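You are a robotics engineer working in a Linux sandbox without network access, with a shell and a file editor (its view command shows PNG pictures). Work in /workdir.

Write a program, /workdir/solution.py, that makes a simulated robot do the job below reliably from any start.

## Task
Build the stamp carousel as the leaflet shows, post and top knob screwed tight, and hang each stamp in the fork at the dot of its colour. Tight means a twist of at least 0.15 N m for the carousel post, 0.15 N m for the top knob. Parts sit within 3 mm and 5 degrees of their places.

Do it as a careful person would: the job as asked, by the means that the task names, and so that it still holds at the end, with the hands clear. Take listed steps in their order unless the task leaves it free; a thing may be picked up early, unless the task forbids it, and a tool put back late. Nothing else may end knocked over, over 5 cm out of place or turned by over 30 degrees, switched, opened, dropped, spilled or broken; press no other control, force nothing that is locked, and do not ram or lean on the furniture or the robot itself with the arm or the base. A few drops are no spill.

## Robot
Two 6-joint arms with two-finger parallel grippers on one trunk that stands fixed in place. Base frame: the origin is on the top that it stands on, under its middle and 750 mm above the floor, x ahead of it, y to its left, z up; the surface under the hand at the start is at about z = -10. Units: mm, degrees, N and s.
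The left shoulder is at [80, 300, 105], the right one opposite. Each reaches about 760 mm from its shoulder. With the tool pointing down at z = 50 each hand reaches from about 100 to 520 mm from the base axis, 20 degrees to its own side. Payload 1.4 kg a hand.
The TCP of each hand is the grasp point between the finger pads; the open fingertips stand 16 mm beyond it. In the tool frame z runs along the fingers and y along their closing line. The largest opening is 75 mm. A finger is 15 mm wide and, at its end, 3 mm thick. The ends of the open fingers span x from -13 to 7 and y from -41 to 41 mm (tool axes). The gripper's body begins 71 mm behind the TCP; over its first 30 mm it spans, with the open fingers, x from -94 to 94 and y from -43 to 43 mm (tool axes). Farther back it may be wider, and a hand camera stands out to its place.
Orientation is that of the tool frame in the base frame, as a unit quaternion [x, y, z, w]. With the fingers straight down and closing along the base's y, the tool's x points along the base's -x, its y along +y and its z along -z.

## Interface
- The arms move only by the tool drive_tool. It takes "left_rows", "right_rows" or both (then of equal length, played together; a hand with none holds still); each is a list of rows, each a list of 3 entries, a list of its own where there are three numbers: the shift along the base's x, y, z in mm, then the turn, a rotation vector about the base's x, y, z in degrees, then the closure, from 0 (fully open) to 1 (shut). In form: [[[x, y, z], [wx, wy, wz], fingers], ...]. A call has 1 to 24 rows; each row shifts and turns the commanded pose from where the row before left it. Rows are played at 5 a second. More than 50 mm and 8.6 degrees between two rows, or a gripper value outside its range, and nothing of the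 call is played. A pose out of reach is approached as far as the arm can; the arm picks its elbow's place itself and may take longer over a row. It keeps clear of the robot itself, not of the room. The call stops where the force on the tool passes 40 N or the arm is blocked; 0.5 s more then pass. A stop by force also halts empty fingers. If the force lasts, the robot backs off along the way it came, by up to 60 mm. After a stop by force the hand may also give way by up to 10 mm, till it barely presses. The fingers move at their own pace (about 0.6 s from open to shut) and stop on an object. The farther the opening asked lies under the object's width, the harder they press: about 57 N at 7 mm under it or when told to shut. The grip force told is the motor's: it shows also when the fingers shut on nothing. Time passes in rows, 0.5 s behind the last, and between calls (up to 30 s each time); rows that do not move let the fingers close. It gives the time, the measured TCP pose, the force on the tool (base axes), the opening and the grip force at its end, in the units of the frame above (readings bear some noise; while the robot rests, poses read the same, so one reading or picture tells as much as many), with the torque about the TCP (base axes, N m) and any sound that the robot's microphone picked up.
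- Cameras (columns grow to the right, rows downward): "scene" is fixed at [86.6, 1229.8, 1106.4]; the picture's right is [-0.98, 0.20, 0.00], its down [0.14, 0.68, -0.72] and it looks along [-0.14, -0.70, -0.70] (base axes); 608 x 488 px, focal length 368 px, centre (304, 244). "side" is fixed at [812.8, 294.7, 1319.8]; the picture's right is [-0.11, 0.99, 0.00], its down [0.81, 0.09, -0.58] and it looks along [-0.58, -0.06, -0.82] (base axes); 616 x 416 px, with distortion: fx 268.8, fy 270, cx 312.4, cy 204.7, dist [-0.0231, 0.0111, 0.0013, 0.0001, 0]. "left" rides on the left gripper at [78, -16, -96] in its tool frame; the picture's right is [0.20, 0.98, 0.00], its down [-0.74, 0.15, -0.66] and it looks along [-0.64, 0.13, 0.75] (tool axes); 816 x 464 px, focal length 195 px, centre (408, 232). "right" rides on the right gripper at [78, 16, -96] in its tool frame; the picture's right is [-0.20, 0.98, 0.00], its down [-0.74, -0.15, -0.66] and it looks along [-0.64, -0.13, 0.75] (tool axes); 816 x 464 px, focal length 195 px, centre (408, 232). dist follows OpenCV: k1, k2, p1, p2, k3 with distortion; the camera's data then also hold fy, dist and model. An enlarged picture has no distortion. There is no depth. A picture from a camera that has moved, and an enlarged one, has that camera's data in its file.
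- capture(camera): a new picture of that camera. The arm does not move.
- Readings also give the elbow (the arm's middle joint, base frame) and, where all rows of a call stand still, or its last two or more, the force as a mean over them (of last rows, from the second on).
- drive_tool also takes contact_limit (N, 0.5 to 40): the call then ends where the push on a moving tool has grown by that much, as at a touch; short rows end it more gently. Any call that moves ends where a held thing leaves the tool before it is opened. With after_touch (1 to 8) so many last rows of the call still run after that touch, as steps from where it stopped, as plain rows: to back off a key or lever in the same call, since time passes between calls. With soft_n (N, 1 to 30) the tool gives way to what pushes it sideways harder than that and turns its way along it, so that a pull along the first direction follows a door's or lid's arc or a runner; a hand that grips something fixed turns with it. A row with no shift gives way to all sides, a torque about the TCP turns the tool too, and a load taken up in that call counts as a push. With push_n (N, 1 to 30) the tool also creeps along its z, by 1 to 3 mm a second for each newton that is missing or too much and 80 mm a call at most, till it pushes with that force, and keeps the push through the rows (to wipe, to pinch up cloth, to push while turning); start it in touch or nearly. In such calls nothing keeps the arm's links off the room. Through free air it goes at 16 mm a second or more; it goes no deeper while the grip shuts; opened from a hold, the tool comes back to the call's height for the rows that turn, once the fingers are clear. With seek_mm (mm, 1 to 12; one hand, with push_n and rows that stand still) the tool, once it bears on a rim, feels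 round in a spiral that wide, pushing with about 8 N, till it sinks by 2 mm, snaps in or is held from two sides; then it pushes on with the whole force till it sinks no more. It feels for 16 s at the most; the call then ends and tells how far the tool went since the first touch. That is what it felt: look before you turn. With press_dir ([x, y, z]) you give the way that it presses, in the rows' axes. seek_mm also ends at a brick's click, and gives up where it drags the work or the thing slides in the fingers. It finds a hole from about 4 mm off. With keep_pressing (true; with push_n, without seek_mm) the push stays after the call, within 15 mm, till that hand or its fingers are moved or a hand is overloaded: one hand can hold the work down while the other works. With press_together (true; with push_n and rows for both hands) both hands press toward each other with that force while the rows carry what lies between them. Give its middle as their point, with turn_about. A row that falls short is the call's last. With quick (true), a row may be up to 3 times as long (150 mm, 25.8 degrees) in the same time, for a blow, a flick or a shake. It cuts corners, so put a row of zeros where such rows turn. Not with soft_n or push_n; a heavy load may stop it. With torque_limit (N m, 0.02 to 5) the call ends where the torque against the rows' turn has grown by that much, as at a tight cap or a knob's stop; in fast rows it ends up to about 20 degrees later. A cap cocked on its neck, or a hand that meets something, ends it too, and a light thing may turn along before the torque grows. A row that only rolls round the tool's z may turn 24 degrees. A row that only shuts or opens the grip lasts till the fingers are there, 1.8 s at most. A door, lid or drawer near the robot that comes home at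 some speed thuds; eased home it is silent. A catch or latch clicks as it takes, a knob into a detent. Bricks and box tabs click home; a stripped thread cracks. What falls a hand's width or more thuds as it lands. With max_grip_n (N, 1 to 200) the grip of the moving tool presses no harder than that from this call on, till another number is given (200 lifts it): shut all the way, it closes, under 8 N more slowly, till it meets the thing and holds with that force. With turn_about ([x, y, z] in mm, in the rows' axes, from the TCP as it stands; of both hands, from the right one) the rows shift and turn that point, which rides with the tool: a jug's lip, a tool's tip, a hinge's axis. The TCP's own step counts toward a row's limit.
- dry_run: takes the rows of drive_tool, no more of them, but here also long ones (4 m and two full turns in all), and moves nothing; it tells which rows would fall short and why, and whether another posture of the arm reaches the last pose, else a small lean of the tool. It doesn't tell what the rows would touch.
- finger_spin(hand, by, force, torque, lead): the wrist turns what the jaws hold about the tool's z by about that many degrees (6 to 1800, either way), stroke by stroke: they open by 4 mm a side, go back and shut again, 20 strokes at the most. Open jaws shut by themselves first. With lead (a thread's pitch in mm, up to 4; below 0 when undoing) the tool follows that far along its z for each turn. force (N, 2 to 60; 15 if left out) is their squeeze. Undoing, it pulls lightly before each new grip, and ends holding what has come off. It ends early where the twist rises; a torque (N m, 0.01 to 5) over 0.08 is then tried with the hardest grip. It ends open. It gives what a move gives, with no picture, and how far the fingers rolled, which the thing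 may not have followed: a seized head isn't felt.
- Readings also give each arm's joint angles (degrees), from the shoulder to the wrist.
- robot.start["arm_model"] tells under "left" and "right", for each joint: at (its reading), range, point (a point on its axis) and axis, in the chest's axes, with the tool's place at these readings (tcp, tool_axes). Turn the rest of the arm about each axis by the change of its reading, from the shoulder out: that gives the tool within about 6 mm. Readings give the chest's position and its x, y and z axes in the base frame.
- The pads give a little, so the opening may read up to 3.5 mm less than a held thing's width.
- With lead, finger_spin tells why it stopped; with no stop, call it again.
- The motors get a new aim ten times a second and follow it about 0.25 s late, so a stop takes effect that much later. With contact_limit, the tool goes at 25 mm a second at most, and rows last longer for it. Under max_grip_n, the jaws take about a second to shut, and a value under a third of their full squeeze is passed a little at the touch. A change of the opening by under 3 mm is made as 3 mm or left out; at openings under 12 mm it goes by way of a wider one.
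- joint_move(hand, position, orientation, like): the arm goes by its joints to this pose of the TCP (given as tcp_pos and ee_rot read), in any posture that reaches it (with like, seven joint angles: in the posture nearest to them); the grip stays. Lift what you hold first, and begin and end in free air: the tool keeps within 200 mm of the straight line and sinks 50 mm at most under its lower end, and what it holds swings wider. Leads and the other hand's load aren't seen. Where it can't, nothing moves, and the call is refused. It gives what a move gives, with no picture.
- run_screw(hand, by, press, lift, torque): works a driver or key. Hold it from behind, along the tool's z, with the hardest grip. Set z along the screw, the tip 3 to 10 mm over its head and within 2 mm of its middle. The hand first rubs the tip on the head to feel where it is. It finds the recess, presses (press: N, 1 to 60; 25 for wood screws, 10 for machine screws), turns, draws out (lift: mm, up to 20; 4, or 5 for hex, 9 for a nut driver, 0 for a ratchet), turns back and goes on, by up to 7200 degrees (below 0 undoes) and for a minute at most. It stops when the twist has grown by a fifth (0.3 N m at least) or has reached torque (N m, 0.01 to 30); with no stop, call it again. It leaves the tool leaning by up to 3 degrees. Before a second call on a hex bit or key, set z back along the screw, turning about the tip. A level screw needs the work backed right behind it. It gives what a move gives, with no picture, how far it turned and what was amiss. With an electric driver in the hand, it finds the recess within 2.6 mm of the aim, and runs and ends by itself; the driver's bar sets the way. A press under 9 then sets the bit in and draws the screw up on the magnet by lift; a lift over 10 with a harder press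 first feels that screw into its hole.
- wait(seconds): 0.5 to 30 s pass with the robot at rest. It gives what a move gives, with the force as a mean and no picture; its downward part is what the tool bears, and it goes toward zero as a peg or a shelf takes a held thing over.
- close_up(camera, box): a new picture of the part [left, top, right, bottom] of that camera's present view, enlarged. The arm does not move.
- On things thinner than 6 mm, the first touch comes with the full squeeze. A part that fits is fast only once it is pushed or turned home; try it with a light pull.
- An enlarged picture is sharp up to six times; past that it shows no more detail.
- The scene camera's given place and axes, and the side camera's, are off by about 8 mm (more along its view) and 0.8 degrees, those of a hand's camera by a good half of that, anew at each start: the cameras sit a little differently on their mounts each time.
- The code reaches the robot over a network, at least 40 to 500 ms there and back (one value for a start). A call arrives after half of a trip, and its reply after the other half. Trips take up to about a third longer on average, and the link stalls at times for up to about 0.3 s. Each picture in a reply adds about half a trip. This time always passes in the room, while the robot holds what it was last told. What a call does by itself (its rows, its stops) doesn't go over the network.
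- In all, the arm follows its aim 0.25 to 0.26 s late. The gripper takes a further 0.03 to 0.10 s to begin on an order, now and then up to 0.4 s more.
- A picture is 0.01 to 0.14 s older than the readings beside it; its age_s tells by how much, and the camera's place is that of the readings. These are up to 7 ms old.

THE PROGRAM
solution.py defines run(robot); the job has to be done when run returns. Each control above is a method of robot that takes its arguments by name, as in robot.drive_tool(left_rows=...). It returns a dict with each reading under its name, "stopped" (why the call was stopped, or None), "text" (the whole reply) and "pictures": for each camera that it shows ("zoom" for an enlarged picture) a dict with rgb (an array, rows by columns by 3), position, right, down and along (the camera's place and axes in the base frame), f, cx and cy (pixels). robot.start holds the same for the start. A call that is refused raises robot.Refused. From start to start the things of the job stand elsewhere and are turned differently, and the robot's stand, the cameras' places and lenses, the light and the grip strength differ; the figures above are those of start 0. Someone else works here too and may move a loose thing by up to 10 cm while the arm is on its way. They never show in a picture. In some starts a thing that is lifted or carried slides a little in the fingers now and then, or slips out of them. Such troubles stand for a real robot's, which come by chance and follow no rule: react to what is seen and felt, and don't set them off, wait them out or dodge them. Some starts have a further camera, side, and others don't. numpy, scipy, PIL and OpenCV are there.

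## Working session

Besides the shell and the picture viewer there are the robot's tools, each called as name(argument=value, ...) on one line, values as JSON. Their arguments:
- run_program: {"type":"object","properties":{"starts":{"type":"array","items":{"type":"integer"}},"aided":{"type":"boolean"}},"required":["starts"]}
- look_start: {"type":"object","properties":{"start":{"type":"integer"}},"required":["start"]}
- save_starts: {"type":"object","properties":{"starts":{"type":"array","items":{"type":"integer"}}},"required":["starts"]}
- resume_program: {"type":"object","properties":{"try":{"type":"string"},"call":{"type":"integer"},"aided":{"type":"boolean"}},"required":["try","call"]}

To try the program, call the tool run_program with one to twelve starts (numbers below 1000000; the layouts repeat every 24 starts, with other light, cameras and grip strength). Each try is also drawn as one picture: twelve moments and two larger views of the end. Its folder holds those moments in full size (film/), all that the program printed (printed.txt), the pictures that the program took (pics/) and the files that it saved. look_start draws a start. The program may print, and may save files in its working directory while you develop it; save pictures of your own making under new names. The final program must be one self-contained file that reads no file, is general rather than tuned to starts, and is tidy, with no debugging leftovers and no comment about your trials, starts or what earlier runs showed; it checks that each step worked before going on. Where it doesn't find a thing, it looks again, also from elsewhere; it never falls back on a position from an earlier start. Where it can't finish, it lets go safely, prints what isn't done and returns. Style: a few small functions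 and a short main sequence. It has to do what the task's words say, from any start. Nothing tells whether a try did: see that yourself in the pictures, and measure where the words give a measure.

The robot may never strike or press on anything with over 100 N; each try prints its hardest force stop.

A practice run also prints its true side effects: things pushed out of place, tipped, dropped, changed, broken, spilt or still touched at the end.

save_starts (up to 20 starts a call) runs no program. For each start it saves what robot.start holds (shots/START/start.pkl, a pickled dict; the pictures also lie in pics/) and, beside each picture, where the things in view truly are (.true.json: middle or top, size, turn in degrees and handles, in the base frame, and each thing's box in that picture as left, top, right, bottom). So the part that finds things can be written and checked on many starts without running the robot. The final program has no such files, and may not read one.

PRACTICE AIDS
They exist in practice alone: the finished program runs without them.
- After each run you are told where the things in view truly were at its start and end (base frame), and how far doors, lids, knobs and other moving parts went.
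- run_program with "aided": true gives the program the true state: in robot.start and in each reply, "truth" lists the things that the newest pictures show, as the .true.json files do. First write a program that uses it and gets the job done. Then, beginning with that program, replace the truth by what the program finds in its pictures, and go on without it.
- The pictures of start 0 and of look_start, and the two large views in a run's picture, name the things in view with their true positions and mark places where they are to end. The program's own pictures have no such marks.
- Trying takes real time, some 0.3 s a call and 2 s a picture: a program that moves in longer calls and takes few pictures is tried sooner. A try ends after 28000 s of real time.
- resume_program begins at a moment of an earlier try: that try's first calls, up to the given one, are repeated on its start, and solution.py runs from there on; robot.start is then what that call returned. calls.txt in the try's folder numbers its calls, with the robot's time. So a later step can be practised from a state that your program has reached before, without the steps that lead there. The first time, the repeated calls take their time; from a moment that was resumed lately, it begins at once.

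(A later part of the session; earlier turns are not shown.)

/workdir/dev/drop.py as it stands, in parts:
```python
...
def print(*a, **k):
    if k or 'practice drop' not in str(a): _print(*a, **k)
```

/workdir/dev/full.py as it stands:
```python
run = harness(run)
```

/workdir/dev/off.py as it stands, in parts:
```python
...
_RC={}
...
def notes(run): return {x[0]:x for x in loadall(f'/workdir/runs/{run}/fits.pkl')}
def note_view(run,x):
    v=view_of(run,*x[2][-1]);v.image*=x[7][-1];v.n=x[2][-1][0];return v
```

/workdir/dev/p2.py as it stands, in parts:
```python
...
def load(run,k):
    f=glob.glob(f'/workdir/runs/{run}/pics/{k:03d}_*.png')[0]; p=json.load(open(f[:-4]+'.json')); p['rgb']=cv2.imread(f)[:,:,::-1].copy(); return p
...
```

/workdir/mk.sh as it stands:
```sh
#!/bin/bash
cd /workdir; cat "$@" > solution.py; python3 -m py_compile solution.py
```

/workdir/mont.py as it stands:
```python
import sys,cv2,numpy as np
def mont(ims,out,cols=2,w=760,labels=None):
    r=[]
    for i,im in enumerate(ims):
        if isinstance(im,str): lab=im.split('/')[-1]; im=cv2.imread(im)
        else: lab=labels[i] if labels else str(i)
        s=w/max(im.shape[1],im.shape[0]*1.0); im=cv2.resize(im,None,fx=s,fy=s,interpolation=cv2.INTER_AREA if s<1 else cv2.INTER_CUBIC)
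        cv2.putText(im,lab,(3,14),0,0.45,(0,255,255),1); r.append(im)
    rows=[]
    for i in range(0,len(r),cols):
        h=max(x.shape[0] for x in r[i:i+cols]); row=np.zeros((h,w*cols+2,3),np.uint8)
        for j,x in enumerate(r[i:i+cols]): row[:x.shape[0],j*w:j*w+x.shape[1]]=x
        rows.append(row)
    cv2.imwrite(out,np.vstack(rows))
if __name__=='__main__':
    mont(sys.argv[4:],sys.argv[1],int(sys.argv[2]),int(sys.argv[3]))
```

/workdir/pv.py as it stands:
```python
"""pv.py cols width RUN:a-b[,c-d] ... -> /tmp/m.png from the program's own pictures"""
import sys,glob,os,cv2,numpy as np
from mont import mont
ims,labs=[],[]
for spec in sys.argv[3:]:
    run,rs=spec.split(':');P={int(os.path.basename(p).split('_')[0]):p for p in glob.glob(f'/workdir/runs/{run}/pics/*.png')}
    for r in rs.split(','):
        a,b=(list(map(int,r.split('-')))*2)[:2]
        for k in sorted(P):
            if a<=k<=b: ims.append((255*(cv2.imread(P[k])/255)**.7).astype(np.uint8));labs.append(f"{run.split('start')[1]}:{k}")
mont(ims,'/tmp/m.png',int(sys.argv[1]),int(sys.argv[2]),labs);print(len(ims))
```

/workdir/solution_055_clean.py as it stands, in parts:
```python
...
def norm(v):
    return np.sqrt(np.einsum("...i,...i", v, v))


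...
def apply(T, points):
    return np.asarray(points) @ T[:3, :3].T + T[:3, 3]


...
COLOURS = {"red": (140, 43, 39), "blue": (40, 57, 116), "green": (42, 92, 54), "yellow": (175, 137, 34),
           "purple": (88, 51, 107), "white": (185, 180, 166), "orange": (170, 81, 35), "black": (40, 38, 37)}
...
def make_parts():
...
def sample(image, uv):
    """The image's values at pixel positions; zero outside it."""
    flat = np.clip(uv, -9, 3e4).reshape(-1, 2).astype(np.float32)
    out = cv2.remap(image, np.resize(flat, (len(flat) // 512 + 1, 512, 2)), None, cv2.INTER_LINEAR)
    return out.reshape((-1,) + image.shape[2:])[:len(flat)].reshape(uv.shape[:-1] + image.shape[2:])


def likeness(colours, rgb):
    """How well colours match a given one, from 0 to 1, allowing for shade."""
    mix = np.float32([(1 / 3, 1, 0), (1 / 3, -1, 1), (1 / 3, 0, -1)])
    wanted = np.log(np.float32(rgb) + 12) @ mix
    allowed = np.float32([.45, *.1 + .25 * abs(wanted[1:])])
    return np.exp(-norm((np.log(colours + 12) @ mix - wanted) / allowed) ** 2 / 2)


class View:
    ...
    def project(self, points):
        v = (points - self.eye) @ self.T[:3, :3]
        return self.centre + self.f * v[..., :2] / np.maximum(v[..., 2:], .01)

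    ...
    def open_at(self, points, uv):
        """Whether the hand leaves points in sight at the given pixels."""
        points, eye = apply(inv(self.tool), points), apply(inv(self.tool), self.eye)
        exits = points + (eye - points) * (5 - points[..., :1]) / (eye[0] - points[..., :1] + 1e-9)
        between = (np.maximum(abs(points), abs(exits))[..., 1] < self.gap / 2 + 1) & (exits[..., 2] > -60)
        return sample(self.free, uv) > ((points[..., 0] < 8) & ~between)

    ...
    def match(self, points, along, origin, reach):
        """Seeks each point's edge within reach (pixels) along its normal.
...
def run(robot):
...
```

View /tmp/m.png

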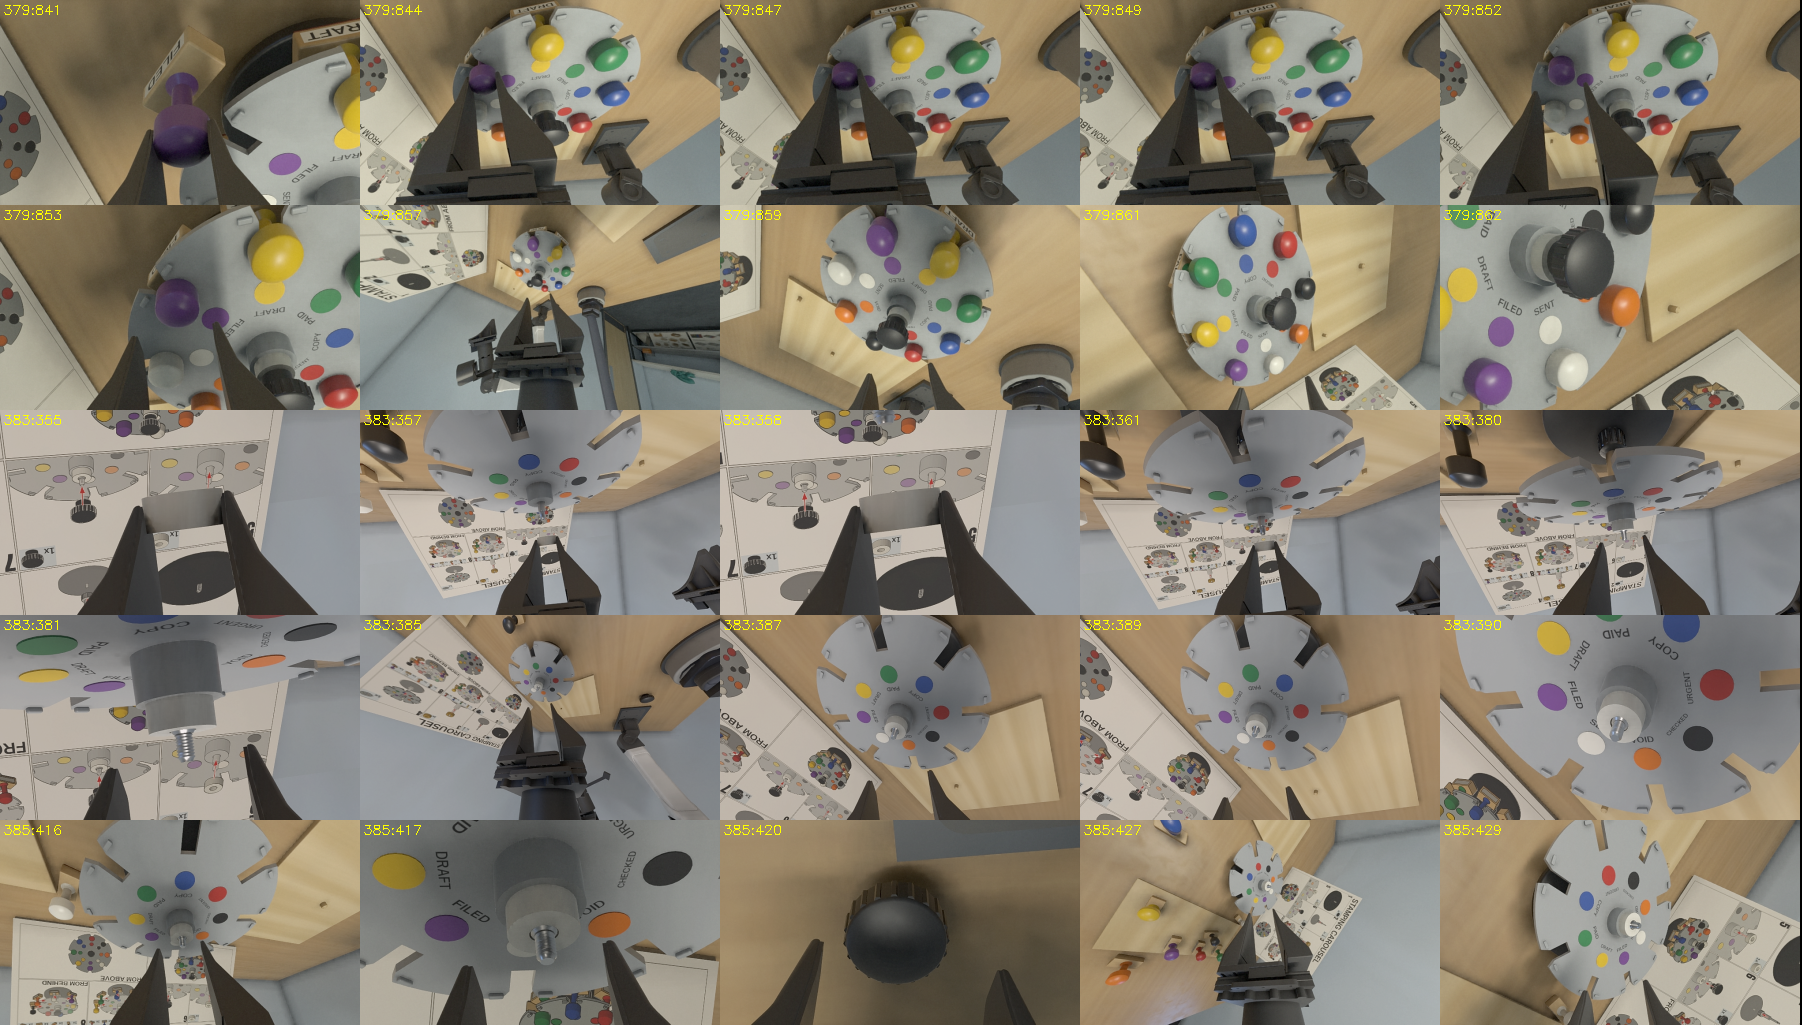

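```bash
cd /workdir; python3 - <<'EOF'
import glob,os,subprocess
specs=[]
for s,k in((389,3),):
    P=sorted((int(os.path.basename(p).split('_')[0]),p) for p in glob.glob(f'/workdir/runs/055_start{s}/pics/*.png'));last=0
    for i,(n,p) in enumerate(P):
        if 'zoom' not in p:
            if n>last+25:specs.append(f'055_start{s}:'+','.join(str(m) for m,_ in P[i-k:i+2]))
            last=n
print(specs);subprocess.run(['python3','pv.py','5','360',*specs])
EOF
```

```text
30
['055_start389:555,563,565,576,578', '055_start389:769,770,773,785,787', '055_start389:964,965,968,972,974', '055_start389:1004,1007,1008,1010,1012', '055_start389:1118,1119,1123,1127,1129', '055_start389:1169,1172,1173,1175,1177']
```

View /tmp/m.png

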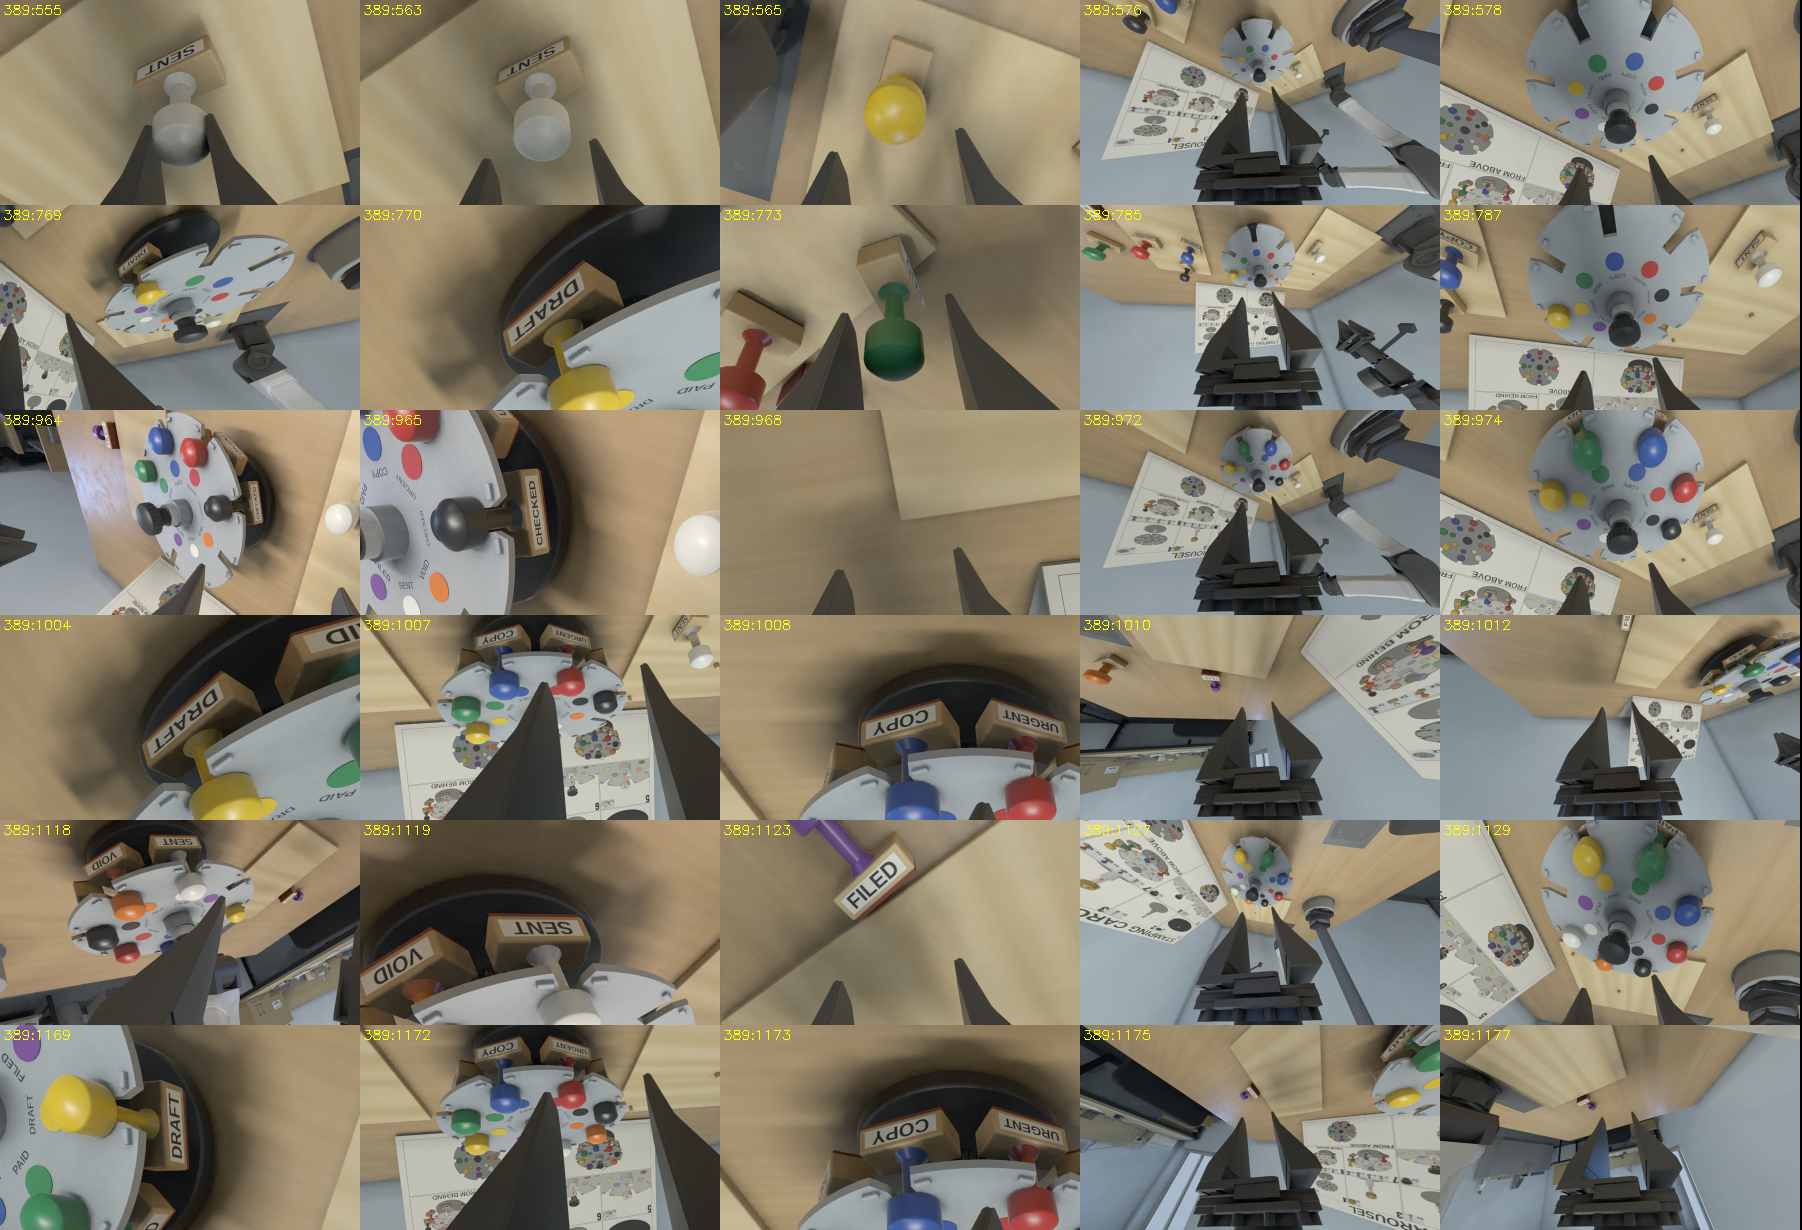

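```bash
cd /workdir; python3 pv.py 8 230 055_start389:578-770; sed -n 505,522p runs/055_start389/calls.txt | tr '\n' ';'
```

```text
78
505 1468.4 s drive_tool;506 1469.7 s drive_tool;507 1471.9 s drive_tool;508 1472.0 s close_up;509 1477.5 s drive_tool;510 1477.6 s close_up;511 1483.1 s drive_tool;512 1485.1 s drive_tool;513 1485.9 s drive_tool;514 1486.9 s wait;515 1487.7 s joint_move;516 1489.7 s drive_tool;517 1491.5 s drive_tool;518 1492.8 s wait;519 1493.6 s joint_move;520 1498.1 s drive_tool;521 1498.2 s capture;522 1500.1 s drive_tool;
```

View /tmp/m.png

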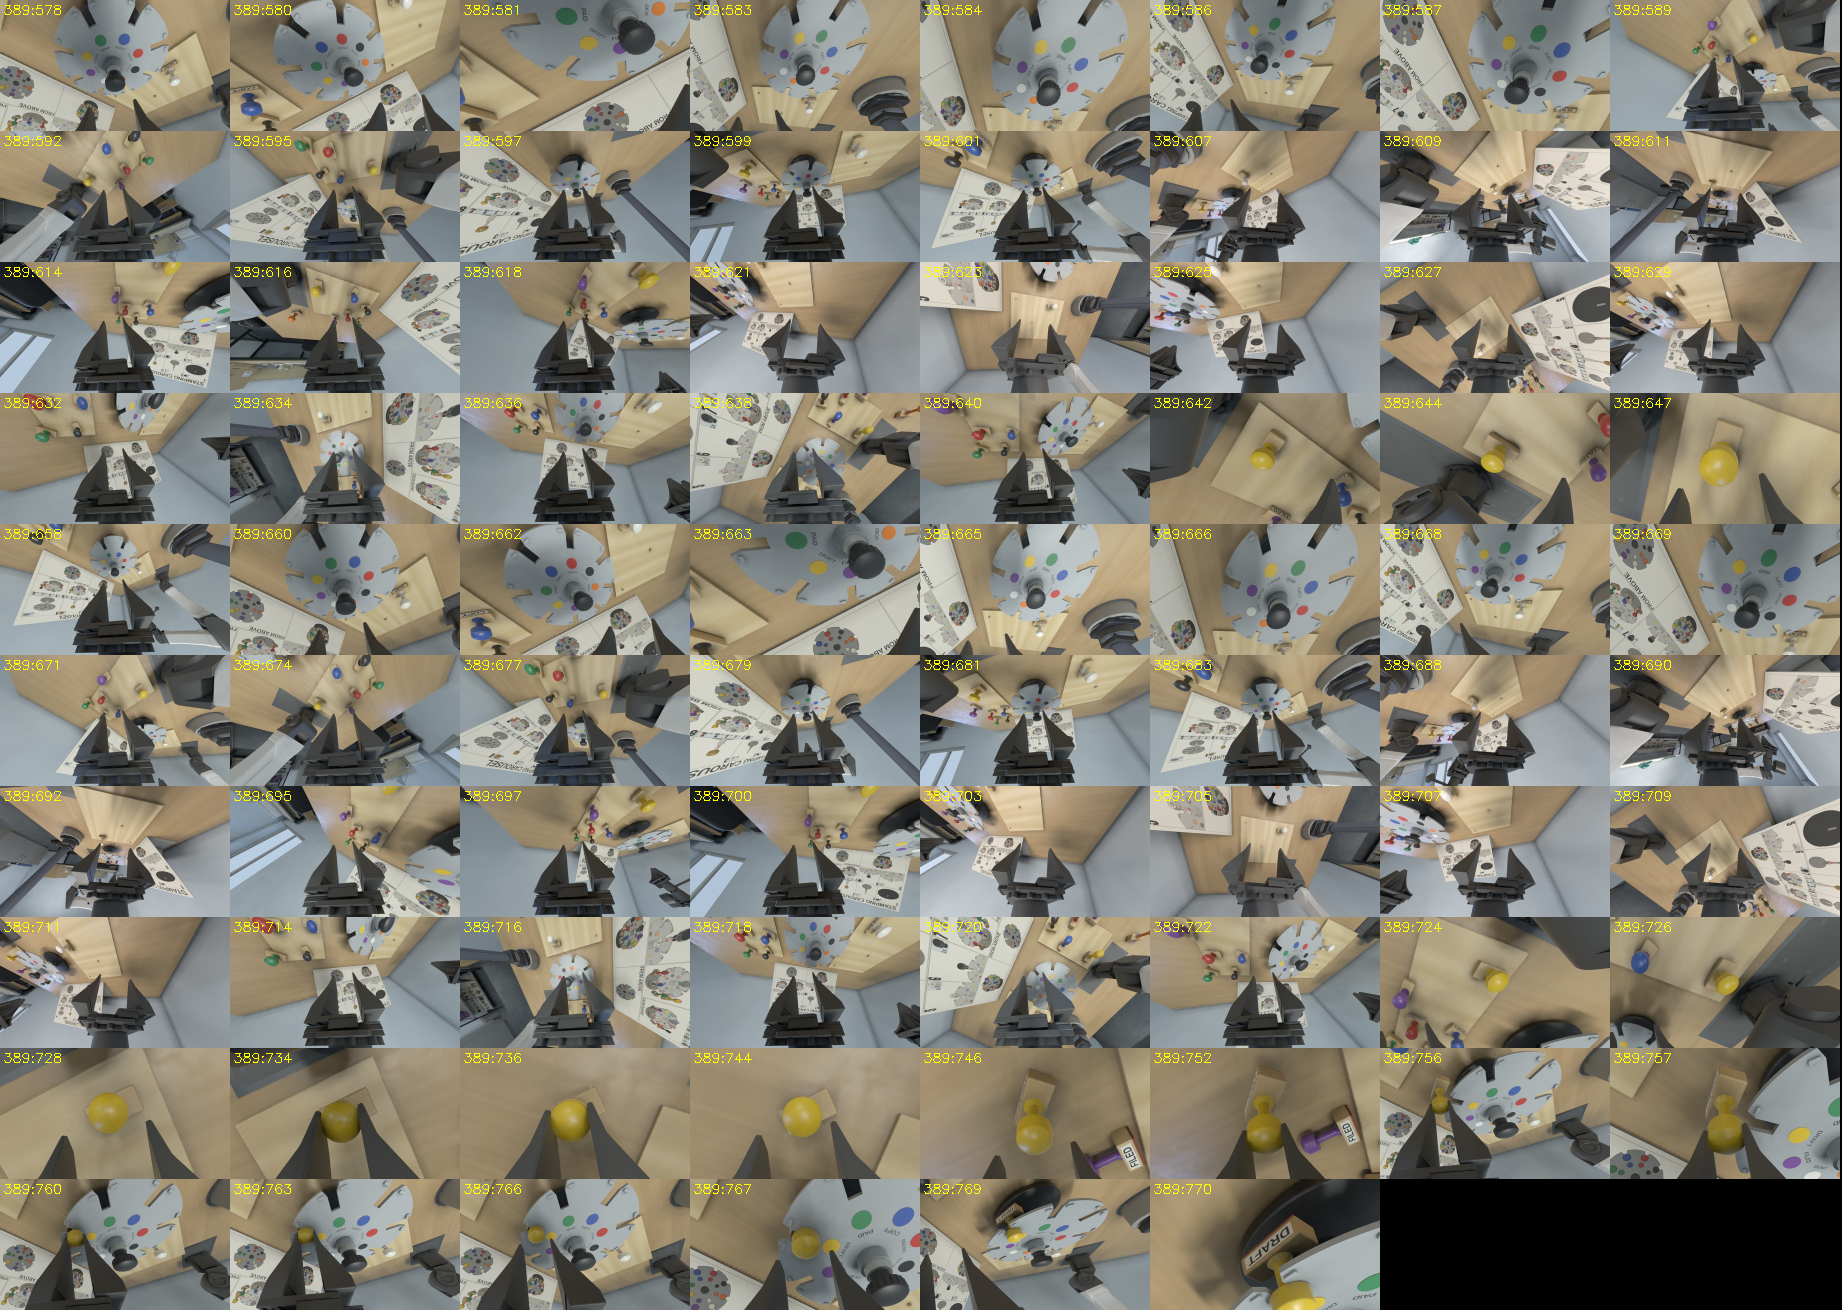

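```bash
cd /workdir; cmp solution.py solution_055_clean.py && echo same
./mk.sh src/*.py dev/rec.py dev/aid.py dev/full.py
```

```text
same
```

run_program(starts=[389,365], aided=true)

```text
start 389: the program ran to its end; ended at 2445 s after 966 calls; force stops 0; side effects: none; picture: runs/056_start389/film.png
truly, at the start (base frame, mm): carousel foot middle [233.0, -124.0, 14.0], turned -91.0 degrees; red urgent stamp middle [277.0, -377.0, 38.0], turned -87.0 degrees; blue copy stamp middle [172.0, -230.0, 30.0], turned -114.0 degrees; green paid stamp middle [349.0, -406.0, 38.0], turned 67.0 degrees; yellow draft stamp middle [154.0, -307.0, 38.0], turned -87.0 degrees; purple filed stamp middle [225.0, -414.0, 38.0], turned 174.0 degrees; white sent stamp middle [312.0, -226.0, 30.0], turned -66.0 degrees; orange void stamp middle [49.0, -448.0, 30.0], turned -152.0 degrees; black checked stamp middle [233.0, -230.0, 30.0], turned 22.0 degrees; stamp wheel middle [260.0, 134.0, 17.0], turned -87.0 degrees; nylon spacer middle [113.0, 118.0, 13.0], turned -30.0 degrees; carousel post middle [351.0, 29.0, 59.0], turned -87.0 degrees; top knob middle [136.0, 172.0, 20.0], turned 74.0 degrees; stamp board middle [245.0, -341.0, 4.0], turned -87.0 degrees; carousel leaflet middle [513.0, -110.0, 133.0], turned -89.0 degrees; carousel parts board middle [235.0, 114.0, 9.0], turned -87.0 degrees
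truly, at the end (base frame, mm): carousel foot middle [232.0, -124.0, 14.0], turned -92.0 degrees; red urgent stamp middle [168.0, -102.0, 71.0], turned -108.0 degrees; blue copy stamp middle [172.0, -153.0, 71.0], turned -63.0 degrees; green paid stamp middle [211.0, -187.0, 71.0], turned -18.0 degrees; yellow draft stamp middle [262.0, -184.0, 71.0], turned 26.0 degrees; purple filed stamp middle [296.0, -145.0, 71.0], turned 71.0 degrees; white sent stamp middle [294.0, -93.0, 71.0], turned 116.0 degrees; orange void stamp middle [255.0, -60.0, 71.0], turned 162.0 degrees; black checked stamp middle [204.0, -63.0, 71.0], turned -154.0 degrees; stamp wheel middle [233.0, -124.0, 89.0], turned -109.0 degrees; nylon spacer middle [233.0, -124.0, 103.0], turned -89.0 degrees; carousel post middle [232.0, -124.0, 67.0], turned -89.0 degrees; top knob middle [232.0, -124.0, 121.0], turned -2.0 degrees; stamp board middle [245.0, -341.0, 4.0], turned -87.0 degrees; carousel parts board middle [235.0, 115.0, 9.0], turned -87.0 degrees; carousel leaflet middle [513.0, -110.0, 133.0], turned -89.0 degrees
The post is tightened with 0.26 N m.
The knob is tightened with 0.61 N m.
Setback with the green stamp: no grasp within reach
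Setback with the orange stamp: the orange stamp is not where it was
The carousel is built and all stamps hang.

start 365: the program ran to its end; ended at 2631 s after 1053 calls; force stops 0; side effects: none; picture: runs/056_start365/film.png
truly, at the start (base frame, mm): carousel foot middle [233.0, -124.0, 13.0], turned -91.0 degrees; brass collar middle [175.0, -30.0, 5.0], turned -122.0 degrees; red urgent stamp middle [277.0, -377.0, 37.0], turned -87.0 degrees; blue copy stamp middle [172.0, -230.0, 29.0], turned -114.0 degrees; green paid stamp middle [349.0, -406.0, 37.0], turned 67.0 degrees; yellow draft stamp middle [154.0, -307.0, 37.0], turned -87.0 degrees; white sent stamp middle [312.0, -226.0, 29.0], turned -66.0 degrees; orange void stamp middle [49.0, -448.0, 29.0], turned -152.0 degrees; black checked stamp middle [233.0, -230.0, 29.0], turned 22.0 degrees; stamp wheel middle [260.0, 134.0, 17.0], turned -87.0 degrees; nylon spacer middle [113.0, 118.0, 12.0], turned -30.0 degrees; carousel post middle [351.0, 29.0, 58.0], turned -87.0 degrees; top knob middle [136.0, 172.0, 20.0], turned 74.0 degrees; stamp board middle [245.0, -341.0, 3.0], turned -87.0 degrees; carousel leaflet middle [513.0, -110.0, 132.0], turned -89.0 degrees; carousel parts board middle [235.0, 114.0, 9.0], turned -87.0 degrees
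truly, at the end (base frame, mm): carousel foot middle [233.0, -124.0, 13.0], turned -91.0 degrees; red urgent stamp middle [169.0, -99.0, 70.0], turned -110.0 degrees; blue copy stamp middle [171.0, -151.0, 70.0], turned -67.0 degrees; green paid stamp middle [208.0, -186.0, 70.0], turned -21.0 degrees; yellow draft stamp middle [260.0, -186.0, 70.0], turned 24.0 degrees; purple filed stamp middle [296.0, -147.0, 70.0], turned 67.0 degrees; white sent stamp middle [295.0, -96.0, 70.0], turned 114.0 degrees; orange void stamp middle [257.0, -61.0, 70.0], turned 160.0 degrees; black checked stamp middle [206.0, -62.0, 70.0], turned -155.0 degrees; stamp wheel middle [233.0, -124.0, 88.0], turned -112.0 degrees; nylon spacer middle [233.0, -124.0, 102.0], turned -72.0 degrees; carousel post middle [233.0, -124.0, 66.0], turned -87.0 degrees; top knob middle [233.0, -124.0, 120.0], turned -3.0 degrees; stamp board middle [245.0, -340.0, 3.0], turned -87.0 degrees; carousel parts board middle [235.0, 114.0, 9.0], turned -87.0 degrees; carousel leaflet middle [513.0, -110.0, 132.0], turned -89.0 degrees
truly, parts that move: brown postal box front bottom flap turns from 90 (shut) to 0 (open) degrees: 0 at the start, 0 to 0 on the way, 0 at the end
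The post is tightened with 0.22 N m.
The knob is tightened with 0.57 N m.
Setback with the yellow stamp: out of reach
Setback with the green stamp: no grasp within reach
Setback with the orange stamp: the orange stamp is not where it was
The carousel is built and all stamps hang.
```

```bash
cd /workdir; cp solution_055_clean.py solution.py; for s in 389 365; do echo == $s; grep -h "TROUBLE\|examine orange\|examine green\|grasp drag\|TEXT" runs/056_start$s/log.txt | grep -v "TEXT \(wait\|joint\)" | grep -v "TEXT drive_tool [a-z]* mean\|TEXT drive_tool mean" | cut -c1-260 | grep -v "TEXT" | head -30; done; grep -h "out of reach" runs/056_start365/log.txt | cut -c1-500
```

```text
== 389
[83 119s cpu26] examine green stamp [ 357. -413.   56.] off 6.0 FOUND err [ 3. -1. -2.] y1 t0 lean 0 votes [0.45, 0.42]
[83 119s cpu26] #34 examine green stamp 1.47 at [ 359.6 -408.7    3.5] lean 0.4 moved [0. 0. 0. 0. 0. 0.] err [ 6. -0. -5.] y1 t0
[83 119s cpu26] #35 examine green stamp 1.47 at [ 356.8 -411.6    3.7] lean 0.2 moved [ 0.  0.  0. -0.  0. -0.] err [ 3. -3. -4.] y1 t0
[99 164s cpu49] examine orange stamp [184. -28.  12.] off 442.0 no votes [0.0, 0.0]
[99 164s cpu49] #42 examine orange stamp 0.43 at [201.9 -73.6  23.2] lean 100.5 moved [ 0.  0.  0. -0.  0.  0.] err [134. 403. -12.] y103 t0
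[99 164s cpu49] #43 examine orange stamp 0.43 at [207.8 -86.9  23.5] lean 106.3 moved [ 0.  0.  0.  0. -0. -0.] err [141. 390. -15.] y86 t0
[104 182s cpu59] examine orange stamp [257. 174.  20.] off 657.0 no votes [0.0, 0.61]
[104 182s cpu59] #44 examine orange stamp 0.49 at [253.2 235.4  22. ] lean 78.9 moved [ 0.  0.  0. -0. -0.  0.] err [201. 657.  -2.] y154 t0
[104 182s cpu59] #45 examine orange stamp 0.49 at [257.5 222.8  20.8] lean 78.2 moved [ 0.  0.  0.  0. -0. -0.] err [204. 645.  -3.] y153 t0
[109 201s cpu69] examine orange stamp [ 347. -398.   20.] off 298.0 FOUND err [301.  42.   8.] y-141 t0 lean 0 votes [0.66, 0.31]
[109 201s cpu69] #46 examine orange stamp 1.36 at [ 358.2 -411.9    5. ] lean 0.2 moved [ 0.  0.  0. -0.  0.  0.] err [304.  39.   5.] y-141 t0
[109 201s cpu69] #47 examine orange stamp 1.36 at [ 359.3 -406.7    4.3] lean 0.3 moved [ 0.  0.  0.  0. -0.  0.] err [305.  44.   4.] y-141 t0
[557 1585s cpu143] TROUBLE no grasp within reach ['build', 'attempt', 'install', 'hang', 'fetch', 'set_aside', 'cheapest']
[557 1585s cpu147] grasp drag_out right -25 240 cost -55
[640 1753s cpu155] examine green stamp [ 319. -469.   56.] off 5.0 FOUND err [ 2. -2.  1.] y0 t0 lean 0 votes [0.54, 0.42]
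[640 1753s cpu155] #152 examine green stamp 1.53 at [ 320.4 -477.5   -3.4] lean 0.2 moved [ 0.  0.  0.  0. -0. -0.] err [ 4. -4. -3.] y0 t0
[640 1753s cpu155] #153 examine green stamp 1.53 at [ 322.2 -474.9   -3.4] lean 0.7 moved [ 0.  0.  0. -0. -0.  0.] err [ 5. -2. -3.] y-0 t0
[749 2003s cpu176] TROUBLE the orange stamp is not where it was ['install', 'hang', 'fetch', 'pick', 'clasp', 'reach_for', 'refit']
[840 2164s cpu192] examine orange stamp [  54. -458.   56.] off 7.0 FOUND err [-1. -5. -3.] y1 t0 lean 0 votes [-0.9, -0.0]
[840 2164s cpu192] #214 examine orange stamp 1.46 at [  53.3 -456.3   -3.4] lean 0.3 moved [ 0.  0.  0. -0. -0. -0.] err [-1. -5. -3.] y-179 t0
[840 2164s cpu193] #215 examine orange stamp 1.46 at [  50.6 -454.4   -3.5] lean 0.9 moved [ 0.  0.  0.  0. -0. -0.] err [-3. -4. -4.] y180 t0
== 365
[84 119s cpu26] examine green stamp [ 355. -411.   56.] off 3.0 FOUND err [-0. -1. -1.] y0 t0 lean 0 votes [0.45, 0.44]
[84 119s cpu26] #35 examine green stamp 1.46 at [ 358.1 -407.1    2.6] lean 0.6 moved [ 0.  0.  0.  0. -0. -0.] err [ 3.  1. -5.] y-0 t0
[84 119s cpu26] #36 examine green stamp 1.46 at [ 356.3 -410.9    3.2] lean 0.5 moved [ 0.  0.  0. -0. -0.  0.] err [ 2. -3. -5.] y0 t0
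[102 170s cpu49] examine orange stamp [183. -27.  12.] off 443.0 no votes [0.79, 0.0]
[102 170s cpu49] #43 examine orange stamp 0.37 at [207.4 -75.2  11.4] lean 89.7 moved [ 0.  0.  0.  0. -0. -0.] err [134. 400. -18.] y11 t0
[102 170s cpu49] #44 examine orange stamp 0.37 at [208.3 -67.9  10.4] lean 87.2 moved [0. 0. 0. 0. 0. 0.] err [134. 407. -18.] y11 t0
[107 189s cpu59] examine orange stamp [ 349. -391.   20.] off 300.0 FOUND err [300.  44.   9.] y-141 t0 lean 0 votes [0.61, 0.0]
[107 189s cpu59] #45 examine orange stamp 1.42 at [ 356.5 -409.5    4.6] lean 0.5 moved [ 0.  0.  0. -0.  0. -0.] err [302.  42.   5.] y-141 t0
[107 189s cpu59] #46 examine orange stamp 1.42 at [ 352.8 -411.3    4.6] lean 0.3 moved [ 0.  0.  0. -0.  0. -0.] err [298.  40.   5.] y-141 t0
[525 1523s cpu131] TROUBLE out of reach ['fetch', 'pick', 'clasp', 'reach_for', 'settle', 'rock', 'drive']
[627 1723s cpu144] TROUBLE no grasp within reach ['build', 'attempt', 'install', 'hang', 'fetch', 'set_aside', 'cheapest']
[627 1723s cpu148] grasp drag_out right 16 255 cost -65
[711 1896s cpu156] examine green stamp [ 352. -476.   56.] off 7.0 FOUND err [-1. -2. -2.] y0 t0 lean 0 votes [0.57, 0.0]
[711 1896s cpu156] #164 examine green stamp 1.61 at [ 355.9 -484.1   -4. ] lean 0.4 moved [ 0.  0.  0.  0. -0.  0.] err [ 1. -2. -4.] y0 t0
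[711 1896s cpu156] #165 examine green stamp 1.61 at [ 354.5 -484.7   -3.8] lean 0.5 moved [ 0.  0.  0. -0. -0. -0.] err [-0. -2. -4.] y1 t0
[823 2161s cpu178] TROUBLE the orange stamp is not where it was ['install', 'hang', 'fetch', 'pick', 'clasp', 'reach_for', 'refit']
[916 2331s cpu196] examine orange stamp [  56. -448.   56.] off 4.0 FOUND err [-2. -2. -2.] y2 t0 lean 1 votes [-0.96, -0.0]
[916 2331s cpu196] #226 examine orange stamp 1.49 at [  54.1 -453.9   -3.6] lean 0.6 moved [0. 0. 0. 0. 0. 0.] err [-1. -2. -4.] y-179 t0
[916 2331s cpu196] #227 examine orange stamp 1.49 at [  50.8 -454.1   -4. ] lean 0.6 moved [0. 0. 0. 0. 0. 0.] err [-4. -2. -4.] y-178 t0
[525 1523s cpu131] TEXT drive_tool right hand out of reach, approached as far as the arm can: row 1 (row 1: the arm would meet the robot's body; short by 5.0 mm and 1.0 degrees)
[525 1523s cpu131] TROUBLE out of reach ['fetch', 'pick', 'clasp', 'reach_for', 'settle', 'rock', 'drive']
```

```bash
cd /workdir/dev; cat > t9.py <<'EOF'
from off import *
import off,re
out=[]
for d in sorted(glob.glob('/workdir/runs/05[01346]_*')+glob.glob('/workdir/runs/04[38]_*')):
    if not os.path.exists(d+'/fits.pkl'):continue
    run=d.split('/')[-1];off._RC.clear();N=notes(run)
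    for l in open(d+'/log.txt'):
        m=re.match(r'\[(\d+) .* #(\d+) examine (\w+(?: stamp)?) (\S+) .* lean (\S+) .* err \[(.*)\] y(\S+) t(\S+)',l)
        if not m or float(m[4])<.8:continue
        x=N[int(m[2])]
        try:v=note_view(run,x)
        except Exception:continue
        P=make_parts();p=P[m[3]];p.T=x[1][0][1];pts=apply(p.T,p.core);uv=v.project(pts)
        out.append((run,int(m[1]),int(m[2]),m[3],float(m[4]),float(m[5]),norm(np.array(m[6].split(),float)),sample(v.image,uv),v.open_at(pts,uv)))
pickle.dump(out,open('/tmp/t9.pkl','wb'))
EOF
time python3 t9.py; cat > t10.py <<'EOF'
from off import *
D=pickle.load(open('/tmp/t9.pkl','rb'));P=make_parts()
for n,p in P.items():
    R=[(r,(likeness(r[7],p.rgb)*r[8]).mean()) for r in D if r[3]==n and r[4]>.95]
    if not R:continue
    g=[t for r,t in R if r[6]<15];b=[(r[0][:3]+r[0][9:],r[2],r[4],round(float(t),2)) for r,t in R if r[6]>30]
    print(n,len(g),np.percentile(g,[0,1,5,50,95]).round(2),'false:',len(b),b[:10])
for r in D:
    if 'stamp' in r[3] and r[4]>.95 and r[6]<15:
        t={c:round(float((likeness(r[7],rgb)*r[8]).mean()),2) for c,rgb in COLOURS.items()};c=max(t,key=t.get)
        if c!=r[3].split()[0]:print(r[:6],c,t[c],t[r[3].split()[0]])
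EOF
python3 t10.py | cut -c1-420 | head -70
```

```text
post 206 [0.17 0.19 0.22 0.45 0.72] false: 0 []
collar 184 [0.33 0.48 0.56 0.7  0.83] false: 2 [('050355', 98, 1.87, 0.65), ('050355', 99, 1.87, 0.59)]
spacer 162 [0.37 0.39 0.51 0.71 0.92] false: 0 []
knob 174 [0.39 0.4  0.46 0.69 0.86] false: 22 [('050361', 197, 1.49, 0.81), ('050361', 198, 1.49, 0.59), ('050361', 208, 1.43, 0.8), ('050361', 209, 1.43, 0.55), ('050361', 219, 1.36, 0.78), ('050361', 220, 1.36, 0.65), ('050361', 229, 1.39, 0.78), ('050361', 230, 1.39, 0.5), ('050361', 240, 1.38, 0.78), ('050361', 241, 1.38, 0.45)]
red stamp 178 [0.18 0.21 0.26 0.42 0.63] false: 0 []
blue stamp 190 [0.19 0.21 0.27 0.49 0.68] false: 2 [('050357', 59, 1.31, 0.0), ('050357', 60, 1.31, 0.0)]
green stamp 176 [0.27 0.28 0.36 0.55 0.73] false: 0 []
yellow stamp 156 [0.29 0.32 0.4  0.58 0.75] false: 0 []
purple stamp 174 [0.1  0.16 0.28 0.53 0.79] false: 0 []
white stamp 156 [0.22 0.23 0.29 0.56 0.77] false: 0 []
orange stamp 196 [0.27 0.3  0.33 0.5  0.7 ] false: 10 [('050357', 415, 1.34, 0.0), ('050357', 416, 1.34, 0.0), ('050357', 417, 1.32, 0.0), ('050357', 418, 1.32, 0.0), ('050357', 419, 1.35, 0.0), ('050357', 420, 1.35, 0.0), ('056365', 45, 1.42, 0.0), ('056365', 46, 1.42, 0.0), ('056389', 46, 1.36, 0.0), ('056389', 47, 1.36, 0.0)]
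black stamp 136 [0.21 0.22 0.25 0.36 0.45] false: 8 [('050355', 49, 0.98, 0.77), ('050355', 50, 0.98, 0.69), ('050355', 55, 1.01, 0.71), ('050355', 56, 1.01, 0.89), ('050361', 51, 1.0, 0.8), ('050361', 52, 1.0, 0.86), ('05319', 51, 1.04, 0.74), ('05319', 52, 1.04, 0.82)]
('050_start362', 121, 55, 'white stamp', 1.27, 0.9) black 0.33 0.23
('051_start362', 118, 54, 'white stamp', 1.25, 1.0) black 0.34 0.22
real	0m49.678s
user	0m43.304s
sys	0m1.715s
```

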